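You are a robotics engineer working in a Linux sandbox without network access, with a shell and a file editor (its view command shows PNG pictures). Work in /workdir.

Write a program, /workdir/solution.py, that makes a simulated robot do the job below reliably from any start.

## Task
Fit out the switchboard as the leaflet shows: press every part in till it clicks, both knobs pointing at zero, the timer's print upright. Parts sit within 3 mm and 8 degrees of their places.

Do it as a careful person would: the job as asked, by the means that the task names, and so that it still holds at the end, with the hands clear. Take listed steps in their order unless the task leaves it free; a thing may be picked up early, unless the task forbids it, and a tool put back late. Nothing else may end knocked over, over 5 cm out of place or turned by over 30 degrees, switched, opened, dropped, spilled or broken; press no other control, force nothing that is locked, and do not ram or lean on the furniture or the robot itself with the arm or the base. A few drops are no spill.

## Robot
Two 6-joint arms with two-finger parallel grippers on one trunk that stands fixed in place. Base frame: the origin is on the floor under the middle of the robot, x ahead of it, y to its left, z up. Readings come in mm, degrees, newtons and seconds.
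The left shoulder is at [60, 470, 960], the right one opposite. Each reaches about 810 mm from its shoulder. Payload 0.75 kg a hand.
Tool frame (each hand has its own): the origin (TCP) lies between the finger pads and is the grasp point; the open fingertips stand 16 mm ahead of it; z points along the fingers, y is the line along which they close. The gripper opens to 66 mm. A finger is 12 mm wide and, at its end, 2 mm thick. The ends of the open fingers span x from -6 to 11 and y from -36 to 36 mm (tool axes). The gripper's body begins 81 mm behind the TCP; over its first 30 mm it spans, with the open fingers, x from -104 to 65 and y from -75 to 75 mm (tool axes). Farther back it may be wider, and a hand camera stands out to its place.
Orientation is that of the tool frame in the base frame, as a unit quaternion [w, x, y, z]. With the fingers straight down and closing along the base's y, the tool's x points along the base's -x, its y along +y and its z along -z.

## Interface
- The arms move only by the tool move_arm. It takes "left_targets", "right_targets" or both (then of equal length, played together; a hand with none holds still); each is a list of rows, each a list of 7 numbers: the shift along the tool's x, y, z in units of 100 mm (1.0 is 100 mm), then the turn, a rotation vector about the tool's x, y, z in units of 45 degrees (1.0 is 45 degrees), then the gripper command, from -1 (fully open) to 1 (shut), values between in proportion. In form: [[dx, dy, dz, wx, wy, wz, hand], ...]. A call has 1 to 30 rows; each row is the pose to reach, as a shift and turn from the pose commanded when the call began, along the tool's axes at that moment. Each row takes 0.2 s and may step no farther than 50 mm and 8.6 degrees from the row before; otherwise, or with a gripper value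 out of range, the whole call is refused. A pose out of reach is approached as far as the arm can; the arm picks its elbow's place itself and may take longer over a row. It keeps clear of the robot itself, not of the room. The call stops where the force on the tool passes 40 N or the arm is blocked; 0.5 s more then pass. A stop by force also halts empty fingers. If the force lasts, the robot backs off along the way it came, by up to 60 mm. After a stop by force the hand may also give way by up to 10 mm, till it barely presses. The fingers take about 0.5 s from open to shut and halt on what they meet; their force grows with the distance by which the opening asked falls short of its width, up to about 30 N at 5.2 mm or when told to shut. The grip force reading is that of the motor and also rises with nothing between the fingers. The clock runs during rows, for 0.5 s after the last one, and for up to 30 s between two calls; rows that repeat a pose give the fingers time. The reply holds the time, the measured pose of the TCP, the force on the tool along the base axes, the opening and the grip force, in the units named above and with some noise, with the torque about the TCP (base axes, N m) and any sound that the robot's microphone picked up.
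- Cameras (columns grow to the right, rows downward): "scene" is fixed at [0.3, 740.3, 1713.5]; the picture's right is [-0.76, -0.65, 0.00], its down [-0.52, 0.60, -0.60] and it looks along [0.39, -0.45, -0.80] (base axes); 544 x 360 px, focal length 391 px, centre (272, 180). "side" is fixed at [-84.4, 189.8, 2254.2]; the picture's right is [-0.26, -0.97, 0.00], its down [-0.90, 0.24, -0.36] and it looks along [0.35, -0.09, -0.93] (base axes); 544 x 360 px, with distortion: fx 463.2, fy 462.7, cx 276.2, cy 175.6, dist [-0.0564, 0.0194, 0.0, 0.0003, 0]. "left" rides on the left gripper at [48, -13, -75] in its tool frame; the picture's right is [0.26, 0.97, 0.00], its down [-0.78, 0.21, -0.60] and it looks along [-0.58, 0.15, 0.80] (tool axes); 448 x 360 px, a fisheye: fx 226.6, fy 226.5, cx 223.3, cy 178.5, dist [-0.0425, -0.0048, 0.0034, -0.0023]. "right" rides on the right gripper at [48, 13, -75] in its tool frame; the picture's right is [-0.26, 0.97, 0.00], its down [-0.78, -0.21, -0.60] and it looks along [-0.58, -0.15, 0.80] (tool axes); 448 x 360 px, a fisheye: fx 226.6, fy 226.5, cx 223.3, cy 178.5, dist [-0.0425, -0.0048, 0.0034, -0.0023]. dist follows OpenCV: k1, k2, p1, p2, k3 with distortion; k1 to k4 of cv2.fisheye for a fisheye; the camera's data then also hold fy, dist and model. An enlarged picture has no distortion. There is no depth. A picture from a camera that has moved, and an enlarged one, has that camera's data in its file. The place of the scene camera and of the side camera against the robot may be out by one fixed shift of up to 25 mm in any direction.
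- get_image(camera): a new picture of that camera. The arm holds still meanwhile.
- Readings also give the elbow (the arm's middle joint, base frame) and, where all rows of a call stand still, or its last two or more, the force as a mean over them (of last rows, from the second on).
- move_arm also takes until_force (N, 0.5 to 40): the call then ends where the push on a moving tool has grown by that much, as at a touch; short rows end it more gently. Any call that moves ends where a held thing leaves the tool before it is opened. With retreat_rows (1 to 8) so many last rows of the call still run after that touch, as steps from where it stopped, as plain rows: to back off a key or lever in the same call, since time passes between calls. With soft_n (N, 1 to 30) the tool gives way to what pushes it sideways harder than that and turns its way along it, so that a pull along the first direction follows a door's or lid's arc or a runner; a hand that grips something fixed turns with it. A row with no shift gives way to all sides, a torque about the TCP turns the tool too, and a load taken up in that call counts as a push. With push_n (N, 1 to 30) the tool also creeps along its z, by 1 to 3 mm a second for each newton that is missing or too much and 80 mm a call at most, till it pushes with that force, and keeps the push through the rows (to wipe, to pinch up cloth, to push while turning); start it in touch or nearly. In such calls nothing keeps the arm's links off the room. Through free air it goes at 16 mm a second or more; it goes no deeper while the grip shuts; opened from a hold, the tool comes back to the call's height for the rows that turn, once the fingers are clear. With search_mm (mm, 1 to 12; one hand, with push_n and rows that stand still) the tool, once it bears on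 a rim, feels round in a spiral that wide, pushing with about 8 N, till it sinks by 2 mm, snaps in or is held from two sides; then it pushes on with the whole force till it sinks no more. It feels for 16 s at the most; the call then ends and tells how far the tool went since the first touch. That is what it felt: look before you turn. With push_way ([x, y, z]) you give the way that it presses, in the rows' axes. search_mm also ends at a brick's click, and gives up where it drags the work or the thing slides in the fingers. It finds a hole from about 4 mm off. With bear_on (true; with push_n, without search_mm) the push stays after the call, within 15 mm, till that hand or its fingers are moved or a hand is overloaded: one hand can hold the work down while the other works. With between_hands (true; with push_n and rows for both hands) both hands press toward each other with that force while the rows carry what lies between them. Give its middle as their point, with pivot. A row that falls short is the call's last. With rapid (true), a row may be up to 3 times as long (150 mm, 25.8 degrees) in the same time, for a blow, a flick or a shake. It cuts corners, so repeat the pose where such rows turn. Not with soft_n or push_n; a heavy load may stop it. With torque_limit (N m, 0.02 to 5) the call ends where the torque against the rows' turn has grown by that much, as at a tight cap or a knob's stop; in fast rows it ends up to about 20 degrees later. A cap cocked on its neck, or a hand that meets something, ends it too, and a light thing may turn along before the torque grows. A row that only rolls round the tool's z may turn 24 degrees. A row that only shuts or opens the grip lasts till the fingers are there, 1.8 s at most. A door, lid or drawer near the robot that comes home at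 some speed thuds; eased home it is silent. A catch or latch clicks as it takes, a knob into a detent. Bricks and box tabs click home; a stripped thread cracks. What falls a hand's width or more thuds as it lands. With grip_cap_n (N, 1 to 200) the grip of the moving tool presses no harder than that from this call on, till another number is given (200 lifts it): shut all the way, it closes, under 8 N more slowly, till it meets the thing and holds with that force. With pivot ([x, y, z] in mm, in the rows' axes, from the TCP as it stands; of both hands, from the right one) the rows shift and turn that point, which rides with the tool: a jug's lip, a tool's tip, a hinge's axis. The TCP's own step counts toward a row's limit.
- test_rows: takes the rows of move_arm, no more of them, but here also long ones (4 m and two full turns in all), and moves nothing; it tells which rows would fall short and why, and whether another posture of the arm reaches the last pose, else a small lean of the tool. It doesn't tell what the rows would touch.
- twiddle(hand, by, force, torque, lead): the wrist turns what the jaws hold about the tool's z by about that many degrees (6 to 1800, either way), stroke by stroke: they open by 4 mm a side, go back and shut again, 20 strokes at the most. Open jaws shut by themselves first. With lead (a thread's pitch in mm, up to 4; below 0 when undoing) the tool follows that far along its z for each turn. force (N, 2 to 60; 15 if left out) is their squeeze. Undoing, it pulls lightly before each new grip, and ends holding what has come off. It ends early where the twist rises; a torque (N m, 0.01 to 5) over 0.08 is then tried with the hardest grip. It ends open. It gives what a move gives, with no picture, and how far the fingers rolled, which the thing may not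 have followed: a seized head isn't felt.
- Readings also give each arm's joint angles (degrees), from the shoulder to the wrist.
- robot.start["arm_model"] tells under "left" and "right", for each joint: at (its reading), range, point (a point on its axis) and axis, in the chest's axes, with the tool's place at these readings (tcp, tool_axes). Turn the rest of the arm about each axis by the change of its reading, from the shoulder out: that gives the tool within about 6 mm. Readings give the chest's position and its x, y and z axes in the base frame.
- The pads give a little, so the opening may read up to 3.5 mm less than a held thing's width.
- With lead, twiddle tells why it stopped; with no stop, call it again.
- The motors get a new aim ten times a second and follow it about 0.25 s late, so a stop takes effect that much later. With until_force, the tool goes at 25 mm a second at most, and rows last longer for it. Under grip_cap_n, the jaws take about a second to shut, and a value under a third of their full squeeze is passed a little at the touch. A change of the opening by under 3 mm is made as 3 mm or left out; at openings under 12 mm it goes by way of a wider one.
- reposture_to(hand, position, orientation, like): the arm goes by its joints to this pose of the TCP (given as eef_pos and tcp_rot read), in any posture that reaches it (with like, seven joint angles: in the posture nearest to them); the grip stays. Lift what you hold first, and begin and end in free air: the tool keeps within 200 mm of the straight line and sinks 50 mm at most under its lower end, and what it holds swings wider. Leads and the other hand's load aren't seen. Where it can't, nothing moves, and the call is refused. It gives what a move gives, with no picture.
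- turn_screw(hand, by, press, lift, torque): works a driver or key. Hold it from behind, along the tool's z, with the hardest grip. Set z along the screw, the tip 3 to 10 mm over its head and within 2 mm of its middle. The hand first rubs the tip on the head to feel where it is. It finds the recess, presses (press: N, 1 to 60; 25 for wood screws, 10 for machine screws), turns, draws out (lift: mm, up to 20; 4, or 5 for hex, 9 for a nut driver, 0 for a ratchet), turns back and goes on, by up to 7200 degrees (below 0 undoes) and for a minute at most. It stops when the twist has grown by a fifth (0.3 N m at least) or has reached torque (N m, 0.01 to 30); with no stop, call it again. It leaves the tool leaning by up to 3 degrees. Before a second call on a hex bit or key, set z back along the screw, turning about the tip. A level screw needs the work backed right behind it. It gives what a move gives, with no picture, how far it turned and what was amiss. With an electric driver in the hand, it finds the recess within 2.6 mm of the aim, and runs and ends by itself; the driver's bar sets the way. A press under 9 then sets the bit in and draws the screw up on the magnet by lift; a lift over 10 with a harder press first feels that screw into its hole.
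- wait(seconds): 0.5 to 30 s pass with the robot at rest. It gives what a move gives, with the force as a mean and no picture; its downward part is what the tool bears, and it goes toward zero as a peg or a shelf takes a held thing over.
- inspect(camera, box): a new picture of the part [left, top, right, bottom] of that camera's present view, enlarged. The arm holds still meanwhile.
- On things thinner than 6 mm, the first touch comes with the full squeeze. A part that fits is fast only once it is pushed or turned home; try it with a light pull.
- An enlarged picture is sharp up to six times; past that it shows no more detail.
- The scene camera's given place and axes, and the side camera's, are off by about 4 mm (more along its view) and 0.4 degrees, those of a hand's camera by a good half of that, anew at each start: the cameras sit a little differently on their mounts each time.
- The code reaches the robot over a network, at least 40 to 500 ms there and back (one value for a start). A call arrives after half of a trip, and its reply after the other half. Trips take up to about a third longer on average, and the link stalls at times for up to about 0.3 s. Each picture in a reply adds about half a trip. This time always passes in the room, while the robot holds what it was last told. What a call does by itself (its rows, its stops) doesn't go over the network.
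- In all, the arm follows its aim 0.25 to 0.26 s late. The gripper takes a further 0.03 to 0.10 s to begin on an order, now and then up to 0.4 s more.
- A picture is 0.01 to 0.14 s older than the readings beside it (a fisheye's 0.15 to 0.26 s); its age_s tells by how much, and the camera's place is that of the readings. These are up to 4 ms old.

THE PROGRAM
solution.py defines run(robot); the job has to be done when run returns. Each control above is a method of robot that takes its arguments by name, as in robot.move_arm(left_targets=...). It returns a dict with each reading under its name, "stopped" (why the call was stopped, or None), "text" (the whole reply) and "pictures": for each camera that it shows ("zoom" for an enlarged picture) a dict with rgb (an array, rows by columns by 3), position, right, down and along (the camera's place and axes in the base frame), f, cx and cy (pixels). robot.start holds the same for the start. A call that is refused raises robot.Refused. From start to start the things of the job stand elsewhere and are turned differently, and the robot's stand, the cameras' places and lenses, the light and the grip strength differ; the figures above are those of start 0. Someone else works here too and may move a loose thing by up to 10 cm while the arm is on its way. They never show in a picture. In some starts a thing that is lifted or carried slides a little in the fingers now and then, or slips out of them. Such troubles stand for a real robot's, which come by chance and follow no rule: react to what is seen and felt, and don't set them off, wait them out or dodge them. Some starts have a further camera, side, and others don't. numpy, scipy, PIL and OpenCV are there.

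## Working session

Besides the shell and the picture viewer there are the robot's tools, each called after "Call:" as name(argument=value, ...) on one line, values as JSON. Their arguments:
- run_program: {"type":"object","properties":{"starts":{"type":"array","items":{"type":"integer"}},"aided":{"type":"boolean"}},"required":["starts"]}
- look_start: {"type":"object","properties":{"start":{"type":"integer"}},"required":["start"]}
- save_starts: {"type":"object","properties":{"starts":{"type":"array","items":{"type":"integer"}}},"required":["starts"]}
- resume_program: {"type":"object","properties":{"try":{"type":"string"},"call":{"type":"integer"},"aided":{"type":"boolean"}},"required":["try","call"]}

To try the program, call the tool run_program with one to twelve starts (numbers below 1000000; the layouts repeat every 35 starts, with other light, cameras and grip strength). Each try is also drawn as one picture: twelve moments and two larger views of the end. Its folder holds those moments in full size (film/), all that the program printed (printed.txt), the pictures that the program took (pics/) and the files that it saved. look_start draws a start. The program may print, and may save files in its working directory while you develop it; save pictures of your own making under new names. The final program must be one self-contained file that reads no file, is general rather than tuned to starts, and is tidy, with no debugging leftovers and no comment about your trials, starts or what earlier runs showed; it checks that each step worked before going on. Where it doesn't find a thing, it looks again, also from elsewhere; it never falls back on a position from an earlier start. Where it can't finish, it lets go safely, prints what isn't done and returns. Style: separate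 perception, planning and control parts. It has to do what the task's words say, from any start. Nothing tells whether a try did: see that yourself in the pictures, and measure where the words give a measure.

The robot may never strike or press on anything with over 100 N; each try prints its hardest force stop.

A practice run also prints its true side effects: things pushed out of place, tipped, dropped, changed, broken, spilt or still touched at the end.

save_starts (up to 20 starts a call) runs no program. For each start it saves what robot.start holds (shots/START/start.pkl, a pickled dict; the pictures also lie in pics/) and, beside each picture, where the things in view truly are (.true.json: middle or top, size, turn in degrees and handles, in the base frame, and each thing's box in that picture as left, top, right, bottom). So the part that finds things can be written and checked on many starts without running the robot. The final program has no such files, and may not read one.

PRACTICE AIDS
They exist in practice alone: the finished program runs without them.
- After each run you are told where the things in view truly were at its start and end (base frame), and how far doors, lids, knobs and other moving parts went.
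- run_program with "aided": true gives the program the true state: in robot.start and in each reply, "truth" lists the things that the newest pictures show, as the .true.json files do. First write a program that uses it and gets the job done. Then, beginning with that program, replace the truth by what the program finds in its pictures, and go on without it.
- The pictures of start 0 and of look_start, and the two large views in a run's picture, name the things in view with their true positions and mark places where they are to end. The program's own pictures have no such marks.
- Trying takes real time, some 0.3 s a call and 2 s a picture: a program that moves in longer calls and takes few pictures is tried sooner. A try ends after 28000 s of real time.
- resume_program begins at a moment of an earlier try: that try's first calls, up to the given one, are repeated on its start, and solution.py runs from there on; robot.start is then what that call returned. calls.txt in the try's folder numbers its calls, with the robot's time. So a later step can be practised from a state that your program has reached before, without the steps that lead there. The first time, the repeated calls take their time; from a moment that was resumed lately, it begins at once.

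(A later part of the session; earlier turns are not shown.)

```bash
cd /workdir && ls && wc -l src/*.py && cat src/a_geom.py src/b_shape.py src/c_view.py
```

```text
boards.pkl
dev.py
exp1.py
exp2.py
exp3.py
exp4.py
exp_lib.py
g1.pkl
kin.py
out.txt
pics
probe_lib.py
rec.py
runs
shots
solution.py
src
start0
t1.py
t10.py
t11.py
t12.py
t13.py
t14.py
t2.py
t3.py
t4.out
t4.py
t5.py
t6.py
t7.py
t8.py
t9.py
tools.py
v
   66 src/a_geom.py
  123 src/b_shape.py
  131 src/c_view.py
   98 src/d_models.py
   53 src/e_find.py
  156 src/f_kin.py
  122 src/g_plan.py
  134 src/h_arm.py
  883 total
import functools
import itertools

import cv2
import numpy as np
from scipy.spatial import ConvexHull
from scipy.spatial.transform import Rotation


# ======================================================================================
# Geometry.  Lengths are mm, angles degrees, poses 4x4 matrices.
# ======================================================================================

def unit(v):
    return v / np.maximum(np.linalg.norm(v, axis=-1, keepdims=True), 1e-9)


def pose(at=(0, 0, 0), axes=np.eye(3)):
    T = np.eye(4)
    T[:3, :3], T[:3, 3] = axes, at
    return T


def shift(x, y, z):
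    return pose((x, y, z))


def turn(axis, degrees):
    i, j = {"x": (1, 2), "y": (2, 0), "z": (0, 1)}[axis]
    c, s = np.cos(np.radians(degrees)), np.sin(np.radians(degrees))
    T = np.eye(4)
    T[i, i], T[i, j], T[j, i], T[j, j] = c, -s, s, c
    return T


def inverse(T):
    return pose(-T[:3, :3].T @ T[:3, 3], T[:3, :3].T)


def apply(T, points):
    return np.asarray(points, float) @ T[:3, :3].T + T[:3, 3]


def step_pose(step):
    """The pose for a shift and a rotation vector, given as six numbers."""
    return pose(step[:3], cv2.Rodrigues(np.radians(np.asarray(step[3:], float)))[0])


def pose_step(T):
    return np.r_[T[:3, 3], Rotation.from_matrix(T[:3, :3]).as_rotvec(degrees=True)]


def gap(A, B):
    """Distance and angle between two poses."""
    step = pose_step(inverse(A) @ B)
    return np.linalg.norm(step[:3]), np.linalg.norm(step[3:])


def heading(v):
    return np.degrees(np.arctan2(v[1], v[0]))


def wrap(degrees, period=360.0):
    return (degrees + period / 2) % period - period / 2


class Shape:
    """A rigid thing made of rounded boxes, upright cylinders and dark marks on top faces.

    boxes: (middle, size, rounding); cylinders: (x, y, radius, bottom, top, rounding);
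    patches: (middle, size, sign) and discs: (middle, radius, sign) are flat, and darker (sign 1)
    or lighter (sign -1) than what is round them.
    """

    def __init__(self, boxes=(), cylinders=(), patches=(), discs=(), spacing=2.0):
        self.boxes = [(np.array(c, float), np.array(s, float) / 2, r) for c, s, r in boxes]
        self.cylinders = list(cylinders)
        self.spacing = spacing
        ridges = [e for box in self.boxes for e in self._box_ridges(*box)]
        ridges += [e for cylinder in self.cylinders for e in self._rims(*cylinder)]
        self.ridges = [np.concatenate(column) for column in zip(*ridges)]
        marks = [e for patch in patches for e in self._patch_edges(*patch)]
        marks += [self._disc_edge(*disc) for disc in discs]
        self.marks = [np.concatenate(column) for column in zip(*marks)]
        self.solids = [middle + half * list(itertools.product((-1, 1), repeat=3)) for middle, half, _ in self.boxes]
        self.solids += [np.concatenate([(x, y, z) + radius * self._round(radius) for z in (bottom, top)])
                        for x, y, radius, bottom, top, _ in self.cylinders]
        self.corners = np.concatenate(self.solids)

    def _along(self, half):
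        n = int(np.clip(np.sqrt(half * 8) / self.spacing * 2, 2, 60))
        return ((np.arange(n) + 0.5) / n * 2 - 1)[:, None] * half

    def _round(self, radius):
        n = int(np.clip(np.sqrt(radius) * 16 / self.spacing, 8, 60))
        angle = (np.arange(n) + 0.5) / n * 2 * np.pi
        return np.c_[np.cos(angle), np.sin(angle), 0 * angle]

    def _box_ridges(self, middle, half, r):
        axes = np.eye(3)
        for k, si, sj in itertools.product(range(3), (-1, 1), (-1, 1)):
            i, j = (k + 1) % 3, (k + 2) % 3
            core = middle + si * (half[i] - r) * axes[i] + sj * (half[j] - r) * axes[j]
            core = core + self._along(half[k] - r) * axes[k]
            ones = np.ones((len(core), 1))
            yield core, ones * si * axes[i], ones * sj * axes[j], ones * r

    def _rims(self, x, y, radius, bottom, top, r):
        out = self._round(radius)
        ones = np.ones((len(out), 1))
        for z, way, rounding in ((top, 1, r), (bottom, -1, 0.0)):
            core = np.array([x, y, z - way * rounding]) + out * (radius - rounding)
            yield core, out, ones * [0, 0, way], ones * rounding

    def _patch_edges(self, middle, size, sign):
        axes = np.eye(3)
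        for i, way in itertools.product(range(2), (-1, 1)):
            at = middle + way * size[i] / 2 * axes[i] + self._along(size[1 - i] / 2) * axes[1 - i]
            yield at, np.ones((len(at), 1)) * way * sign * axes[i]

    def _disc_edge(self, middle, radius, sign):
        out = self._round(radius)
        return middle + out * radius, out * sign

    def outline(self, eye):
        """Edge points as seen from eye: (points, tangents, outward directions, kind, seen).

        Kind 0 is a silhouette, 1 a crease between two faces, 2 a mark that is lighter outward.
        """
        parts = []
        if self.ridges:
            core, a, b, r = self.ridges
            ray = eye - core
            da, db = (ray * a).sum(1, keepdims=True), (ray * b).sum(1, keepdims=True)
            crease = (da > 0) & (db > 0)
            out = unit(np.where(crease, a + b, a * np.abs(db) + b * np.abs(da)))
            grazing = np.minimum(da, db) < 0.08 * np.linalg.norm(ray, axis=1, keepdims=True)
            sharp = ~crease | ((r < 1.1) & ~grazing)
            seen = ((da > 0) | (db > 0)) & sharp
            parts.append((core + r * out, np.cross(a, b), out, crease[:, 0] * 1, seen[:, 0]))
        for x, y, radius, bottom, top, r in self.cylinders:
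            z = self._along((top - r - bottom) / 2) + (top - r + bottom) / 2
            flat = (eye - [x, y, 0]) * [1, 1, 0]
            cos = min(radius / max(np.linalg.norm(flat), 1e-6), 1.0)
            for way in (-1, 1):
                out = unit(flat) * cos + way * np.sqrt(1 - cos ** 2) * np.cross([0, 0, 1], unit(flat))
                ones = np.ones((len(z), 1))
                parts.append((np.array([x, y, 0]) + radius * out + z * [0, 0, 1], ones * [0, 0, 1],
                              ones * out, np.zeros(len(z), int),
                              np.full(len(z), cos < 1 and top - r - bottom > 4)))
        if self.marks:
            at, out = self.marks
            parts.append((at, np.cross([0, 0, 1], out), out, np.full(len(at), 2),
                          unit(eye - at)[:, 2] > 0.25))
        return [np.concatenate(column) for column in zip(*parts)]

    def hides(self, eye, points, grow=0.0):
        """Which of the points this shape covers, seen from eye."""
        ray = points - eye
        ray = np.where(np.abs(ray) < 1e-9, 1e-9, ray)
        covered = np.zeros(len(points), bool)
        for middle, half, r in self.boxes:
            half = half + grow - 0.3 * r
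            a, b = (middle - half - eye) / ray, (middle + half - eye) / ray
            near, far = np.minimum(a, b).max(1), np.maximum(a, b).min(1)
            covered |= (near < far) & (near < 1) & (far > 0)
        for x, y, radius, bottom, top, r in self.cylinders:
            flat, off = ray[:, :2], eye[:2] - [x, y]
            aa, bb = (flat ** 2).sum(1), flat @ off
            root = bb ** 2 - aa * (off @ off - (radius + grow - 0.3 * r) ** 2)
            width = np.sqrt(np.maximum(root, 0))
            a, b = (bottom - grow - eye[2]) / ray[:, 2], (top + grow - 0.3 * r - eye[2]) / ray[:, 2]
            near = np.maximum((-bb - width) / aa, np.minimum(a, b))
            far = np.minimum((-bb + width) / aa, np.maximum(a, b))
            covered |= (root > 0) & (near < far) & (near < 1) & (far > 0)
        return covered

    def distance(self, points):
        """Distance of each point from the shape, below zero inside it."""
        best = np.full(len(points), np.inf)
        offsets = [np.abs(points - middle) - half for middle, half, _ in self.boxes]
        offsets += [np.c_[np.hypot(points[:, 0] - x, points[:, 1] - y) - radius,
                          np.abs(points[:, 2] - (top + bottom) / 2) - (top - bottom) / 2]
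                    for x, y, radius, bottom, top, _ in self.cylinders]
        for d in offsets:
            best = np.minimum(best, np.linalg.norm(np.maximum(d, 0), axis=1) + np.minimum(d.max(1), 0))
        return best


class View:
    """One picture with its lens and its camera's pose."""

    def __init__(self, picture):
        self.rgb = np.asarray(picture["rgb"])
        self.model, self.dist = picture.get("model"), picture.get("dist")
        self.focal = np.array([picture["f"], picture.get("fy", picture["f"])], float)
        self.centre = np.array([picture["cx"], picture["cy"]], float) - 0.5
        axes = np.array([picture["right"], picture["down"], picture["along"]], float).T
        self.pose = pose(picture["position"], Rotation.from_matrix(axes).as_matrix())
        self.tone = cv2.GaussianBlur(self.rgb.astype(np.float32) / 255, (0, 0), 0.7)

    def pixels(self, points):
        """Pixels of points that are given in the camera's axes."""
        if self.model == "fisheye":
            r = np.maximum(np.hypot(points[:, 0], points[:, 1]), 1e-9)
            angle = np.minimum(np.arctan2(r, points[:, 2]), 1.4)
            bent = angle * (1 + sum(k * angle ** (2 * i + 2) for i, k in enumerate(self.dist)))
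            flat = points[:, :2] * (bent / r)[:, None]
        else:
            flat = points[:, :2] / np.maximum(points[:, 2:], 1e-3)
            if self.dist is not None:
                k1, k2, p1, p2, k3 = self.dist
                x, y = flat.T
                r2 = np.minimum(x * x + y * y, 2.0)
                flat = flat * (1 + r2 * (k1 + r2 * (k2 + r2 * k3)))[:, None] + np.c_[
                    2 * p1 * x * y + p2 * (r2 + 2 * x * x), p1 * (r2 + 2 * y * y) + 2 * p2 * x * y]
        return flat * self.focal + self.centre

    def shows(self, points, border=3):
        """Which points (camera's axes) fall inside the picture."""
        uv = self.pixels(points)
        size = np.array(self.rgb.shape[1::-1])
        inside = ((uv > border) & (uv < size - 1 - border)).all(1) & (points[:, 2] > 10)
        if self.model == "fisheye":
            inside &= np.linalg.norm(uv - self.centre, axis=1) < 0.495 * size[0] - border
        return inside

    def sample(self, image, uv):
        uv = uv.astype(np.float32)
        return cv2.remap(image, uv[..., 0], uv[..., 1], cv2.INTER_LINEAR, borderMode=cv2.BORDER_REPLICATE)


class EdgeMatch:
    """The edges of a picture that lie near a shape's outline, for one guess of its pose."""

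    def __init__(self, view, shape, seen_at, reach, covered=None):
        eye = inverse(seen_at)[:3, 3]
        points, tangents, outward, kind, seen = shape.outline(eye)
        self.index = np.flatnonzero(seen & view.shows(apply(seen_at, points)))
        self.index = self.index[~shape.hides(eye, points[self.index], grow=-0.15)]
        if covered is not None and len(self.index):
            self.index = self.index[~covered(apply(seen_at, points[self.index]))]
        points, tangents, outward, kind = (a[self.index] for a in (points, tangents, outward, kind))
        self.points, self.kind, self.view, self.seen_at = points, kind, view, seen_at
        self.count = len(points)
        if not self.count:
            return
        self.uv = self._pixels(points)
        along = unit(self._pixels(points + 0.1 * tangents) - self.uv)
        self.normal = along[:, ::-1] * [1, -1]
        outward = self._pixels(points + 0.1 * outward) - self.uv
        self.normal *= np.where((outward * self.normal).sum(1) < 0, -1, 1)[:, None]
        self._find_edges(along, int(np.ceil(reach)) + 1)
        self.slope = np.stack([((self._pixels(apply(step_pose(0.01 * e), points)) - self.uv)
                                * self.normal).sum(1) / 0.01 for e in np.eye(6)], 1)

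    def _pixels(self, points):
        return self.view.pixels(apply(self.seen_at, points))

    def _find_edges(self, along, reach):
        steps = np.arange(-reach - 0.5, reach + 1)
        line = self.uv[:, None] + steps[None, :, None] * self.normal[:, None]
        profile = sum(self.view.sample(self.view.tone, line + s * along[:, None]) for s in (-1.5, 0, 1.5)) / 3
        change = np.diff(profile, axis=1) / np.sqrt(4 * profile.mean((1, 2), keepdims=True) + 0.1)
        grey = change.mean(2)
        hue = np.linalg.norm(change - grey[..., None], axis=2)
        response = np.where(self.kind[:, None] == 2, np.maximum(grey, 0), np.hypot(grey, 1.5 * hue))
        before, middle, after = response[:, :-2], response[:, 1:-1], response[:, 2:]
        peak = (middle > before) & (middle >= after)
        strength = np.where(peak, middle ** 2 / (middle ** 2 + 0.015 ** 2), 0)
        offset = np.arange(1 - reach, reach) + np.clip(
            0.5 * (before - after) / np.minimum(before - 2 * middle + after, -1e-9), -0.5, 0.5)
        best = np.argsort(-np.where(peak, middle, 0), axis=1)[:, :4]
        self.offset = np.take_along_axis(offset, best, 1)
        self.strength = np.take_along_axis(strength, best, 1)

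    def pull(self, step, sigma):
        """Each point's offset to its edge and its weight, once the shape has moved by step."""
        miss = self.offset - (self.slope @ step)[:, None]
        weight = self.strength * np.exp(-0.5 * (miss / sigma) ** 2)
        total = weight.sum(1)
        offset = (weight * self.offset).sum(1) / np.maximum(total, 1e-12)
        return offset, total / (total + 0.15) * np.where(self.kind == 1, 0.4, 1.0)

    def support(self, sigma=1.0):
        """The share of the outline that lies on an edge."""
        if not self.count:
            return 0.0
        near = (self.strength * np.exp(-0.5 * (self.offset / sigma) ** 2)).max(1)
        return np.average(near, weights=np.where(self.kind == 1, 0.3, 1.0))


def fit_shape(sights, shape, guess, slack, reaches=(10, 5, 3, 2)):
    """Lay a shape's outline on the edges in some pictures.

    sights: (view, camera's pose, covered) each; slack: how far the guess may be off, along and about
    the shape's own axes.  Gives the pose, the share of outline found and the pose's spread.
    """
    T, prior = guess, np.diag(1 / np.asarray(slack, float) ** 2)
    normal = prior
    for reach in reaches:
        matches = [EdgeMatch(view, shape, inverse(camera) @ T, reach, covered)
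                   for view, camera, covered in sights]
        matches = [m for m in matches if m.count]
        moved, step = pose_step(inverse(guess) @ T), np.zeros(6)
        for sigma in np.geomspace(reach / 2, max(reach / 5, 0.7), 6):
            normal, rhs = prior.copy(), -prior @ moved
            for m in matches:
                offset, weight = m.pull(step, sigma)
                weighted = m.slope.T * weight / (2 * sigma) ** 2
                normal += weighted @ m.slope
                rhs += weighted @ offset
            step = np.linalg.solve(normal, rhs)
        T = T @ step_pose(step)
    matches = [EdgeMatch(view, shape, inverse(camera) @ T, 3, covered) for view, camera, covered in sights]
    count = sum(m.count for m in matches)
    support = sum(m.support() * m.count for m in matches) / count if count > 12 else 0.0
    return T, support, np.linalg.inv(normal)
```

```bash
cd /workdir && cat src/d_models.py src/e_find.py src/f_kin.py
```

```text
# ======================================================================================
# The things of the job.  The board's frame lies in the middle of its face, x away from
# the robot.  A part's frame lies where it bears on its seat, with the board's axes.
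# ======================================================================================

TABLE_HEIGHT = 740.0
BOARD_SIZE = (220, 340, 40)
SOCKET_HEIGHT = 13.7
# y, length, width, distance of the slots from the middle, slot's size
SOCKETS = ((135, 66, 30, 18, (3.9, 17.2)), (75, 66, 30, 18, (3.9, 17.2)), (15, 52, 26, 13, (3.9, 13.2)),
           (-40, 38, 28, 9, (3.5, 18)), (-90, 38, 28, 9, (3.5, 18)))
SOCKET_ROW, POST_ROW = 55, -50
LAMPS, SHAFTS, RING = (135, 87, 39), (-12, -68), (-45, -125)


def board_shape():
    length, width, height = BOARD_SIZE
    boxes = [((0, 0, -height / 2 - 0.3), (length, width, height), 3)]
    patches = [((0, 0, 0), (length - 12, width - 12), -1)]
    cylinders, dots = [(*RING, 20.9, 0, SOCKET_HEIGHT, 0.5)], []
    for y, length, width, apart, slot in SOCKETS:
        boxes.append(((SOCKET_ROW, y, SOCKET_HEIGHT / 2), (length, width, SOCKET_HEIGHT), 0.3))
        patches += [((SOCKET_ROW + side * apart, y, SOCKET_HEIGHT), slot, 1) for side in (-1, 1)]
    for y in LAMPS:
        cylinders += [(POST_ROW, y, 13, 0, 2.8, 1.2), (POST_ROW, y, 8, 2.8, 14, 3)]
    for y in SHAFTS:
        cylinders += [(POST_ROW, y, 6.9, 0, 2.7, 1.2), (POST_ROW, y, 2.9, 2.7, 14, 1.5)]
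        dots += [((POST_ROW + 19.05 * np.cos(a), y + 19.05 * np.sin(a), 0), 1.0, 1)
                 for a in np.radians(np.arange(45, 360, 45))]
    return Shape(boxes, cylinders, patches, dots, spacing=2.5)


BOARD = board_shape()


LEAFLET = Shape([((0, 0, 148.5), (2, 420, 297), 0.1)])


class Kind:
    """A sort of part.

    plug: how far it travels from the mouth of its seat till it is home; period: the turn about its
    axis after which it looks the same, 0 for any; holds: where the fingers may take it, each as
    (height of the grip, lowest height for a fingertip, {direction of closing: width}).
    """

    def __init__(self, name, shape, plug, period, holds):
        self.name, self.shape, self.plug, self.period, self.holds = name, shape, plug, period, holds
        self.round = not shape.boxes
        self.bottom, self.top = shape.corners[:, 2].min(), shape.corners[:, 2].max()
        self.middle = np.array([0, 0, (self.bottom + self.top) / 2])
        self.radius = np.linalg.norm(shape.corners - self.middle, axis=1).max()


def bladed(base, body, blade, apart):
    """A part with a base, a body on it and two blades under it; base and body end in their rounding."""
    boxes = [((0, 0, base[2] / 2), base[:3], base[3]), ((0, 0, base[2] + body[2] / 2), body[:3], body[3])]
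    boxes += [((side * apart, 0, -blade[2] / 2), blade, 0.1) for side in (-1, 1)]
    return Shape(boxes, spacing=1.5)


def all_round(width):
    return {direction: width for direction in range(0, 180, 15)}


def lens(colour):
    shape = Shape(cylinders=[(0, 0, 11.5, 0, 19.2, 6.6)], spacing=1.5)
    return Kind(colour + " lens", shape, 12, 0, [(9, 3.5, all_round(23))])


PORCELAIN_FUSE = Kind("porcelain fuse", bladed((58, 24, 12, 3), (46, 18, 16, 3), (2.5, 16, 12), 18), 12, 180,
                      [(8, 1.5, {0: 58, 90: 24})])
SMALL_FUSE = Kind("small fuse", bladed((44, 20, 12, 3), (32, 14, 16, 3), (2.5, 12, 12), 13), 12, 180,
                  [(8, 1.5, {0: 44, 90: 20})])
RELAY = Kind("relay", bladed((30, 23, 4.3, 0.6), (29, 22, 31.7, 2), (2, 17, 8), 9), 8, 180,
             [(height, 6, {0: 29, 90: 22}) for height in (15, 25)])
TIMER = Kind("timer", Shape([((0, 0, 22.5), (45, 44.5, 45), 2.7)], [(0, 0, 11.6, -10.5, 0, 0.1)], spacing=1.5),
             10.5, 360, [(25, 8, {0: 45, 90: 45})])
RED_LENS, YELLOW_LENS, GREEN_LENS = lens("red"), lens("yellow"), lens("green")
KNOB = Kind("knob", Shape(cylinders=[(0, 0, 13.4, 0, 12, 1.2), (0, 0, 12.55, 1, 19.5, 0.2)],
                          patches=[((6.05, 0, 19.9), (10, 2.4), -1)], spacing=1.5), 11, 360,
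            [(11, 3.5, all_round(27.5))])

# What the leaflet asks for, in its order: each seat's kind of part and its pose on the board
SEATS = [(kind, shift(SOCKET_ROW, socket[0], SOCKET_HEIGHT))
         for kind, socket in zip((PORCELAIN_FUSE, PORCELAIN_FUSE, SMALL_FUSE, RELAY, RELAY), SOCKETS)]
SEATS += [(TIMER, shift(*RING, SOCKET_HEIGHT))]
SEATS += [(kind, shift(POST_ROW, y, 3)) for kind, y in zip((RED_LENS, YELLOW_LENS, GREEN_LENS), LAMPS)]
SEATS += [(KNOB, shift(POST_ROW, y, 3)) for y in SHAFTS]
KINDS = list(dict.fromkeys(kind for kind, _ in SEATS))


def resting(kind, x, y, attitude, floor=TABLE_HEIGHT):
    """The pose of a part that rests in some attitude with its middle over (x, y)."""
    T = attitude @ pose(-kind.middle)
    return shift(x, y, floor - apply(T, kind.shape.corners)[:, 2].min()) @ T


def plan_view(view, camera, frame, half, scale, covered=None):
    """The picture laid on the xy plane of a frame (rows along x, columns along y), and where it is valid."""
    x, y = np.meshgrid(*(np.arange(-h, h + 1e-6, scale) for h in half), indexing="ij")
    points = apply(inverse(camera) @ frame, np.c_[x.ravel(), y.ravel(), 0 * x.ravel()])
    valid = view.shows(points)
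    if covered is not None:
        valid[valid] = ~covered(points[valid])
    return view.sample(view.tone, view.pixels(points).reshape(*x.shape, 2)), valid.reshape(x.shape)


def board_pattern(scale):
    """How light the board and the table round it look from above."""
    x, y = np.meshgrid(*(np.arange(-h, h + 1e-6, scale) for h in (130, 190)), indexing="ij")
    pattern = np.full(x.shape, 0.4, np.float32)
    pattern[(abs(x) < BOARD_SIZE[0] / 2 + 3) & (abs(y) < BOARD_SIZE[1] / 2 + 3)] = 0.2
    pattern[(abs(x) < BOARD_SIZE[0] / 2 - 6) & (abs(y) < BOARD_SIZE[1] / 2 - 6)] = 0.8
    for middle, length, width, _, _ in SOCKETS[3:]:
        pattern[(abs(x - SOCKET_ROW) < length / 2) & (abs(y - middle) < width / 2)] = -0.4
    pattern[np.hypot(x - RING[0], y - RING[1]) < 21] = -0.4
    return cv2.GaussianBlur(pattern, (0, 0), 1.0)


def search_board(view, camera, covered, lean):
    """The board's pose, with no guess of it; the camera may lean by some degrees more than it is said to."""
    scale, half = 5.0, (350, 450)
    pattern, found = board_pattern(scale), []
    leans = (-lean, 0, lean) if lean else (0,)
    for about_x, about_y, yaw in itertools.product(leans, leans, range(-30, 31, 6)):
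        eye = pose(camera[:3, 3])
        frame = (eye @ turn("x", about_x) @ turn("y", about_y) @ inverse(eye)
                 @ shift(480, 0, TABLE_HEIGHT + BOARD_SIZE[2]) @ turn("z", yaw))
        colour, valid = plan_view(view, camera, frame, half, scale, covered)
        valid = valid.astype(np.float32)
        light = colour.mean(2) * valid

        def total(image, weight):
            return cv2.matchTemplate(image, weight, cv2.TM_CCORR)

        ones = np.ones_like(pattern)
        count = np.maximum(total(valid, ones), 1)
        a, b = total(light, ones), total(valid, pattern)
        spread = (total(light ** 2, ones) - a * a / count) * (total(valid, pattern ** 2) - b * b / count)
        score = (total(light, pattern) - a * b / count) / np.sqrt(np.maximum(spread, 1.0))
        score *= np.minimum(count / pattern.size / 0.7, 1)
        _, best, _, (column, row) = cv2.minMaxLoc(score)
        at = (np.array([row, column]) + (np.array(pattern.shape) - 1) / 2) * scale - half
        found.append((best, frame @ shift(*at, 0)))
    found.sort(key=lambda f: -f[0])
    slack = (20, 20, 20, lean + 0.5, lean + 0.5, 6)
    fits = [fit_shape([(view, camera, covered)], BOARD, guess, slack, (10, 7, 5, 3, 2)) for _, guess in found[:5]]
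    return max(fits, key=lambda fit: fit[1])


# ======================================================================================
# The arms: kinematics, the gripper's shape and the calibration against the board.
# ======================================================================================

SIDES = ("left", "right")
UPPER_ARM, FOREARM, HAND_LENGTH = (59.55, 300.0), 300.0, 199.7
FULL_OPENING = 66.0
DOWN = turn("y", 180)
# The +y finger of a shut gripper in slices: z, x from, x to, y from, y to
FINGER = ((16, -2.5, 7.5, 0, 1.5), (-39, -17.5, 22.5, 3, 25), (-56, -24, 33, 4, 27), (-85, -24, 33, 4, 27))
# Rail, wrist, camera housing and hand camera: x, y and z ranges
GRIPPER_BODY = (((-30, 25), (-76, 76), (-115, -81)), ((-38, 38), (-35, 35), (-230, -115)),
                ((-113, -56), (-26, 26), (-148, -98)), ((40, 66), (-26, 26), (-90, -66)))


class Linkage:
    """Kinematics of one arm."""

    def __init__(self, model, chest):
        turning = [i for i, axis in enumerate(model["axis"]) if np.linalg.norm(axis) > 0.5]
        self.turning = turning
        self.limits = np.array(model["range"])[turning]
        self.shoulder = np.array(model["point"][1]) + chest
        self.sense = np.sign(model["axis"][0][2])

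    def frames(self, q):
        """The pose of each joint (its axis: z, y, y, z, y, z) and at last that of the tool."""
        s = self.sense
        links = (pose(self.shoulder) @ turn("z", s * q[0]), turn("y", q[1]),
                 shift(UPPER_ARM[0], 0, UPPER_ARM[1]) @ turn("y", q[2]),
                 shift(0, 0, FOREARM) @ turn("z", s * q[3]), turn("y", q[4]), turn("z", s * q[5]),
                 shift(0, 0, HAND_LENGTH))
        return list(itertools.accumulate(links, np.matmul))

    def forward(self, q):
        return self.frames(q)[-1]

    def jacobian(self, q, point=None):
        """Shift (mm) and turn (degrees) of a point that rides on the tool, per degree of each joint."""
        *joints, tool = self.frames(q)
        axes = np.array([T[:3, 1] if i in (1, 2, 4) else self.sense * T[:3, 2] for i, T in enumerate(joints)])
        levers = (tool[:3, 3] if point is None else point) - np.array([T[:3, 3] for T in joints])
        return np.r_[np.radians(np.cross(axes, levers)).T, axes.T]

    def solve(self, tool):
        """The joint angles for one pose or many, elbow up and wrist bent forward; NaN where it is too far."""
        wrist = tool[..., :3, 3] - HAND_LENGTH * tool[..., :3, 2] - self.shoulder
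        upper, crank = np.hypot(*UPPER_ARM), np.arctan2(*UPPER_ARM)
        cos = ((wrist ** 2).sum(-1) - upper ** 2 - FOREARM ** 2) / (2 * upper * FOREARM)
        bend = np.arccos(np.where(abs(cos) < 1, cos, np.nan))
        waist = np.arctan2(wrist[..., 1], wrist[..., 0])
        shoulder = (np.arctan2(np.hypot(wrist[..., 0], wrist[..., 1]), wrist[..., 2]) - crank
                    - np.arctan2(FOREARM * np.sin(bend), upper + FOREARM * cos))
        pitch = shoulder + bend + crank
        along = np.stack([np.cos(waist) * np.sin(pitch), np.sin(waist) * np.sin(pitch), np.cos(pitch)], -1)
        across = np.stack([-np.sin(waist), np.cos(waist), 0 * waist], -1)
        M = np.stack([np.cross(across, along), across, along], -2) @ tool[..., :3, :3]
        return np.degrees(np.stack([self.sense * waist, shoulder, bend + crank,
                                    self.sense * np.arctan2(M[..., 1, 2], M[..., 0, 2]),
                                    np.arccos(np.clip(M[..., 2, 2], -1, 1)),
                                    self.sense * np.arctan2(M[..., 2, 1], -M[..., 2, 0])], -1))

    def elbow(self, q):
        waist, shoulder = np.radians(self.sense * q[..., 0]), np.radians(q[..., 1]) + np.arctan2(*UPPER_ARM)
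        return self.shoulder + np.hypot(*UPPER_ARM) * np.stack(
            [np.cos(waist) * np.sin(shoulder), np.sin(waist) * np.sin(shoulder), np.cos(shoulder)], -1)

    def sharpen(self, q, tool):
        """Coarsely read joint angles, brought in line with the finer reading of the tool's pose."""
        for _ in range(2):
            now = self.forward(q)
            miss = np.r_[tool[:3, 3] - now[:3, 3], pose_step(tool @ inverse(now))[3:]]
            J = self.jacobian(q)
            q = q + np.linalg.solve(J.T @ J + 0.02 * np.eye(6), J.T @ miss)
        return q


def finger_corners(opening, side):
    return np.array([(x, side * (opening / 2 + y), z) for z, *span in FINGER
                     for x in span[:2] for y in span[2:]])


def finger_cover(mount, opening, grow=2.0):
    """A test for the points (camera's axes) that the gripper hides from its own camera."""
    hulls = [ConvexHull(finger_corners(opening, side)).equations for side in (-1, 1)]
    eye = mount[:3, 3]

    def covered(points):
        points = apply(mount, points)
        hidden = points[:, 2] < -70
        for planes in hulls:
            closing = (points - eye) @ planes[:, :3].T
            at = -(planes[:, :3] @ eye + planes[:, 3] - grow) / np.where(abs(closing) < 1e-9, 1e-9, closing)
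            near, far = np.where(closing < 0, at, -1).max(1), np.where(closing > 0, at, 9).min(1)
            hidden |= (near < far) & (near < 1) & (far > 0)
        return hidden

    return covered


class Calibration:
    """Joint offsets, hand-camera mounts and the board's pose, from all sightings of the board."""

    ARM_SLACK = np.array([1, 0.6, 0.6, 4, 3, 4, 2.5, 2.5, 4, 0.3, 0.3, 0.3])
    NOISE = np.diag([0.35, 0.35, 0.35, 0.13, 0.13, 0.1]) ** 2

    def __init__(self, linkages, mounts, board):
        self.linkages, self.given_mounts = linkages, mounts
        self.slack = np.r_[200, 200, 15, 30, self.ARM_SLACK, self.ARM_SLACK]
        self.prior = np.r_[board[:2, 3], TABLE_HEIGHT + BOARD_SIZE[2], heading(board[:2, 0]), np.zeros(24)]
        self.values = self.prior.copy()
        self.sightings = []

    def _arm(self, side, values=None):
        at = 4 + 12 * SIDES.index(side)
        return (self.values if values is None else values)[at:at + 12]

    def board(self, values=None):
        values = self.values if values is None else values
        return pose(values[:3]) @ turn("z", values[3])

    def offsets(self, side):
        return self._arm(side)[:6]

    def mount(self, side, values=None):
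        return self.given_mounts[side] @ step_pose(self._arm(side, values)[6:])

    def camera(self, side, q, values=None):
        return self.linkages[side].forward(q + self._arm(side, values)[:6]) @ self.mount(side, values)

    def _miss(self, values, side, q, seen_at, whiten):
        expected = inverse(self.camera(side, q, values)) @ self.board(values)
        return whiten @ pose_step(inverse(seen_at) @ expected)

    def add(self, side, q, seen_at, spread):
        """Take in the board's pose as a hand's camera saw it, with that pose's covariance."""
        eye = inverse(seen_at)[:3, 3]
        about_eye = np.eye(6)
        about_eye[:3, 3:] = np.radians(np.cross(eye, np.eye(3))).T
        whiten = np.linalg.inv(np.linalg.cholesky(spread + about_eye @ self.NOISE @ about_eye.T))
        self.sightings.append((side, q, seen_at, whiten))
        for _ in range(3):
            normal = np.diag(1 / self.slack ** 2)
            rhs = normal @ (self.prior - self.values)
            for sighting in self.sightings:
                miss = self._miss(self.values, *sighting)
                J = np.zeros((6, len(self.values)))
                first = 4 + 12 * SIDES.index(sighting[0])
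                for i in (*range(4), *range(first, first + 12)):
                    J[:, i] = (self._miss(self.values + 0.01 * np.eye(28)[i], *sighting) - miss) / 0.01
                weight = 1 / (1 + miss @ miss / 30) if sighting is not self.sightings[-1] or _ else 1.0
                normal += weight * J.T @ J
                rhs -= weight * J.T @ miss
            self.values = self.values + np.linalg.solve(normal, rhs)
```

```bash
cd /workdir && cat src/g_plan.py src/h_arm.py
```

```text
# ======================================================================================
# Planning: which arm takes a part how, where it is put down on the way, and the paths.
# ======================================================================================

HOVER = 45.0          # straight up and down over each pick and each place
FINGER_ROOM = 8.0     # between each open finger and the part, when taking it
RELEASE_ROOM = 4.0    # and when letting go


def box_surface(ranges, spacing):
    ticks = [np.linspace(a, b, int(np.ceil((b - a) / spacing)) + 1) for a, b in ranges]
    grid = np.array(list(itertools.product(*ticks)))
    return grid[((grid == grid.min(0)) | (grid == grid.max(0))).any(1)]


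BODY_POINTS = np.concatenate([box_surface(ranges, 20) for ranges in GRIPPER_BODY])


@functools.lru_cache(None)
def gripper_points(shut, wide):
    """Points on the gripper, its fingers swept between two openings, and the grade of room that each needs."""
    slices, points, grades = np.array(FINGER)[::-1], [], []
    for z in (16, 11, 5, -2, -10, -19, -29, -39, -52, -66, -80):
        x0, x1, y0, y1 = (np.interp(z, slices[:, 0], slices[:, i]) for i in range(1, 5))
        ring = box_surface(((x0, x1), (shut / 2 + y0, wide / 2 + y1), (z, z)), 6 if z > -15 else 14)
        points += [ring, ring * [1, -1, 1]]
        grades += [0 if z > -15 else 1] * 2 * len(ring)
    return np.concatenate(points + [BODY_POINTS]), np.array(grades + [2] * len(BODY_POINTS))


class Terrain:
    """The height of everything on the table, widened by several grades of safety room."""

    ORIGIN, SIZE, CELL = np.array([100, -750]), (450, 750), 2.0
    SIDEWAYS, UPWARD = (2, 6, 10, 20, 40), np.array([1.5, 4, 7, 18, 40])

    def __init__(self, things):
        height = np.full(self.SIZE, TABLE_HEIGHT, np.float32)
        solids = [apply(T, solid) for shape, T in things for solid in shape.solids]
        for solid in sorted(solids, key=lambda corners: corners[:, 2].max()):
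            cells = np.round((solid[:, :2] - self.ORIGIN) / self.CELL * 16).astype(np.int32)
            cv2.fillConvexPoly(height, cv2.convexHull(cells[:, ::-1].copy()), float(solid[:, 2].max()), shift=4)
        discs = (cv2.getStructuringElement(cv2.MORPH_ELLIPSE, (r + 1, r + 1)) for r in self.SIDEWAYS)
        self.heights = np.array([cv2.dilate(height, disc) for disc in discs])

    def height(self, points, grades):
        cell = np.round((points[..., :2] - self.ORIGIN) / self.CELL).astype(int)
        return self.heights[grades, cell[..., 0].clip(0, self.SIZE[0] - 1), cell[..., 1].clip(0, self.SIZE[1] - 1)]

    def room(self, poses, points, grades):
        """For each pose, the least height of the points that ride on it over what they need."""
        points = points @ poses[:, :3, :3].transpose(0, 2, 1) + poses[:, None, :3, 3]
        return (points[..., 2] - self.height(points, grades) - self.UPWARD[grades]).min(1)


class Grasp:
    """A way to hold a part: the tool's pose in the part's frame, and the part's width there."""

    def __init__(self, tool, width):
        self.tool, self.width = tool, width
        self.wide = min(width + 2 * FINGER_ROOM, FULL_OPENING)
        self.loose = min(width + 2 * RELEASE_ROOM, FULL_OPENING)


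@functools.lru_cache(None)
def grasps_of(kind):
    grasps = []
    tilts = (0, 12, 24, 36, 48, 90) if kind.round else (0, 15, 28, 36, 40, 45, 50, 54, 62, 75, 90, 135)
    for (height, lowest, widths), tilt, lean, flip in itertools.product(kind.holds, tilts, (1, -1), (90, -90)):
        sin, cos = np.sin(np.radians(tilt)), np.cos(np.radians(tilt))
        depth = min((height - lowest - 5 * sin) / max(cos, 0.01), 7 if kind.radius < 38 else 11)
        grasps += [Grasp(shift(0, 0, height) @ turn("z", direction + flip) @ turn("y", lean * tilt) @ DOWN
                         @ shift(-2.5, 0, depth - 16), width)
                   for direction, width in widths.items() if tilt or lean > 0]
    return grasps


def posture_cost(linkage, q):
    """How awkward some joint angles are: small in the middle of the range, infinite where they won't do."""
    margin = np.minimum(q - linkage.limits[:, 0], linkage.limits[:, 1] - q)
    margin[:, 2] = np.minimum(margin[:, 2], q[:, 2] - 24)
    margin[:, 4] = np.minimum(margin[:, 4], q[:, 4] - 10)
    roll = np.radians(linkage.sense * q[:, 5])
    margin[:, 4] = np.minimum(margin[:, 4], np.interp(np.cos(roll), (-1, 0.6, 0.95), (118, 112, 95)) - q[:, 4])
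    cost = (2 * np.exp(-margin / 8)).sum(1) + (q[:, 3] / 120) ** 2
    return np.where(margin.min(1) > 3, cost, np.inf)


class Planner:
    def __init__(self, arms):
        self.arms = arms

    def reach_cost(self, side, tools):
        """The cost of coming straight down to each of these poses of the tool, obstacles aside."""
        arm = self.arms[side]
        return np.maximum(*(posture_cost(arm.linkage, arm.joints_for(shift(0, 0, z) @ tools)) for z in (0, HOVER)))

    def grip_costs(self, side, parts, grasps, terrain, taking):
        """The cost of the hand's being at each part's pose with the grasp that goes with it."""
        tools = parts @ np.array([grasp.tool for grasp in grasps])
        slant = np.degrees(np.arccos(np.clip(-tools[:, 2, 2], -1, 1)))
        cost = np.where((slant < 57) & (abs(tools[:, 2, 1]) < 0.2), (slant / 60) ** 2, np.inf)
        live = np.isfinite(cost)
        cost[live] += self.reach_cost(side, tools[live])
        spans = np.array([(g.width, g.wide if taking else g.loose) for g in grasps])
        for span in np.unique(spans[np.isfinite(cost)], axis=0):
            points, grades = gripper_points(*span)
            live = np.flatnonzero(np.isfinite(cost) & (spans == span).all(1))
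            for some in np.array_split(live, len(live) // 300 + 1):
                tight = terrain.room(tools[some], points, grades)
                roomy = terrain.room(tools[some], points[grades > 0], grades[grades > 0] + 1)
                cost[some] += np.where(tight > 0, np.clip(-roomy / 12, 0, 1.5), np.inf)
        return cost

    def options(self, kind, places, terrain, taking):
        """All (cost, side, grasp, place) with which a hand can be at a part in one of these places."""
        pairs = list(itertools.product(grasps_of(kind), places))
        grasps, parts = [grasp for grasp, _ in pairs], np.array([place for _, place in pairs])
        found = [(cost, side, *pair) for side in SIDES
                 for cost, pair in zip(self.grip_costs(side, parts, grasps, terrain, taking), pairs)
                 if np.isfinite(cost)]
        return sorted(found, key=lambda option: option[0])


# ======================================================================================
# Control of one arm.
# ======================================================================================

class Arm:
    """One arm.  Joint angles are as read; poses are true ones, by way of the calibration.

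    The joints are soft and stick, so the arm keeps book of its aim, the angles last commanded,
    and allows for how far each joint lags behind that.
    """

    STIFFNESS = np.array([2.0, 4.0, 8.0, 1.3, 1.7, 0.8])    # N m a degree
    BACK_OFF = np.array([1.0, 3.6, 1.5, 1.3, 1.3, 1.3])

    def __init__(self, robot, side):
        self.robot, self.side = robot, side
        self.linkage = Linkage(robot.start["arm_model"][side], np.array([0, 0, robot.start["chest position"][2]]))
        self.calibration = None
        self.note(robot.start)
        self.given_mount = inverse(self.read_pose) @ View(robot.start["pictures"][side]).pose
        self.aim = self.q.copy()
        self.grip = -1.0

    def note(self, reply):
        w, x, y, z = reply[self.side + "_tcp_rot"]
        self.read_pose = pose(reply[self.side + "_eef_pos"], Rotation.from_quat([x, y, z, w]).as_matrix())
        read = np.array(reply[self.side + "_joint angles"])[self.linkage.turning]
        self.q = self.linkage.sharpen(read, self.read_pose)
        self.opening = reply[self.side + "_opening"]
        self.force = np.array(reply[self.side + "_contact_force"])
        self.reply = reply

    def tool_at(self, q):
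        return self.linkage.forward(q + self.calibration.offsets(self.side))

    @property
    def tool(self):
        return self.tool_at(self.q)

    def joints_for(self, tool):
        return self.linkage.solve(tool) - self.calibration.offsets(self.side)

    def jacobian(self, point=None):
        return self.linkage.jacobian(self.q + self.calibration.offsets(self.side), point)

    @staticmethod
    def lag(q, way):
        """Where the joints come to rest against their aim, after moving that way."""
        sag = np.array([0, 0.72 + 0.02 * q[1], 0.3, 0, 0.03, 0])
        friction = np.array([0.16, 0.82 + 0.008 * q[1], 0.3, 0.2, 0.15, 0.12])
        return sag - friction * way

    def reset(self, q):
        tool = self.linkage.forward(q)
        x, y, z, w = Rotation.from_matrix(tool[:3, :3]).as_quat()
        self.note(self.robot.reposture_to(hand=self.side, position=tool[:3, 3].tolist(), orientation=[w, x, y, z],
                                          like=np.insert(q, 2, 0).tolist()))
        self.aim = np.array(q)

    def send(self, aims, **options):
        """One row for each aim.  Tells whether all of them were played."""
        for i in range(0, len(aims), 30):
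            back = inverse(self.linkage.forward(self.aim))
            rows = [[*(pose_step(back @ self.linkage.forward(q)) / np.repeat([100, 45], 3)).tolist(), self.grip]
                    for q in aims[i:i + 30]]
            self.note(self.robot.move_arm(**{self.side + "_targets": rows}, **options))
            self.aim = np.array(aims[i:i + 30][-1])
            if self.reply["stopped"]:
                print("STOPPED", self.reply["stopped"][:90])
                self.aim = self.q.copy()
                return False
        return True

    def rows(self, aims, pace=45.0):
        """The aims, with as many between them as it takes to keep each step within the pace."""
        rows, last = [], self.aim
        for aim in aims:
            n = 1
            while True:
                part = np.linspace(last, aim, n + 1)
                poses = [self.linkage.forward(q) for q in part]
                steps = np.array([gap(a, b) for a, b in zip(poses, poses[1:])])
                excess = max(steps[:, 0].max() / pace, steps[:, 1].max() / min(8.2, pace / 3))
                if excess <= 1:
                    break
                n = max(n + 1, int(n * excess))
            rows += list(part[1:])
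            last = aim
        return rows

    def play(self, aims, pace=45.0, **options):
        return self.send(self.rows(aims, pace), **options)

    def way_down(self, tool):
        """The way that each joint turns as the tool comes straight down to a pose."""
        return np.where(self.joints_for(tool) > self.joints_for(shift(0, 0, 5) @ tool), 1, -1)

    def land(self, aim, way):
        """Back off from an aim, and creep up to it so that each joint comes from a known side."""
        back = way * self.BACK_OFF
        creep = way * np.minimum(self.BACK_OFF, 1.0)
        return self.play([aim - back] * 2 + [aim - creep * share for share in (1, 0.62, 0.3, 0.15, 0, 0)])

    def servo(self, tool, within, tries=4):
        """Correct the aim till the tool is within some millimetres of a pose that is close by."""
        q = self.joints_for(tool)
        for _ in range(tries):
            if np.linalg.norm((self.tool - tool)[:3, 3]) < within:
                return True
            miss = q - self.q
            way = np.sign(miss) * (abs(miss) > 0.08)
            fresh = q - self.lag(q, 0.8 * way)
            aim = self.aim + 0.9 * miss * abs(way)
            self.play([np.where((fresh - aim) * way > 0, fresh, aim)] * 2)
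        return np.linalg.norm((self.tool - tool)[:3, 3]) < within

    def bearing(self, point, force):
        """What to add to the aim so that a point that rides on the tool presses down with that force."""
        return np.degrees(self.jacobian(point)[:3].T @ [0, 0, -force]) / 1000 / self.STIFFNESS

    def set_opening(self, opening, **options):
        self.grip = float(np.clip(1 - 2 * opening / FULL_OPENING, -1, 1))
        return self.send([self.aim] * 2, **options)

    def look(self, box=None):
        if box is None:
            view = View(self.robot.get_image(camera=self.side)["pictures"][self.side])
        else:
            view = View(self.robot.inspect(camera=self.side, box=[int(b) for b in box])["pictures"]["zoom"])
        self.q = self.linkage.sharpen(self.q, view.pose @ inverse(self.given_mount))
        mount = self.calibration.mount(self.side)
        return view, self.tool @ mount, finger_cover(mount, self.opening)
```

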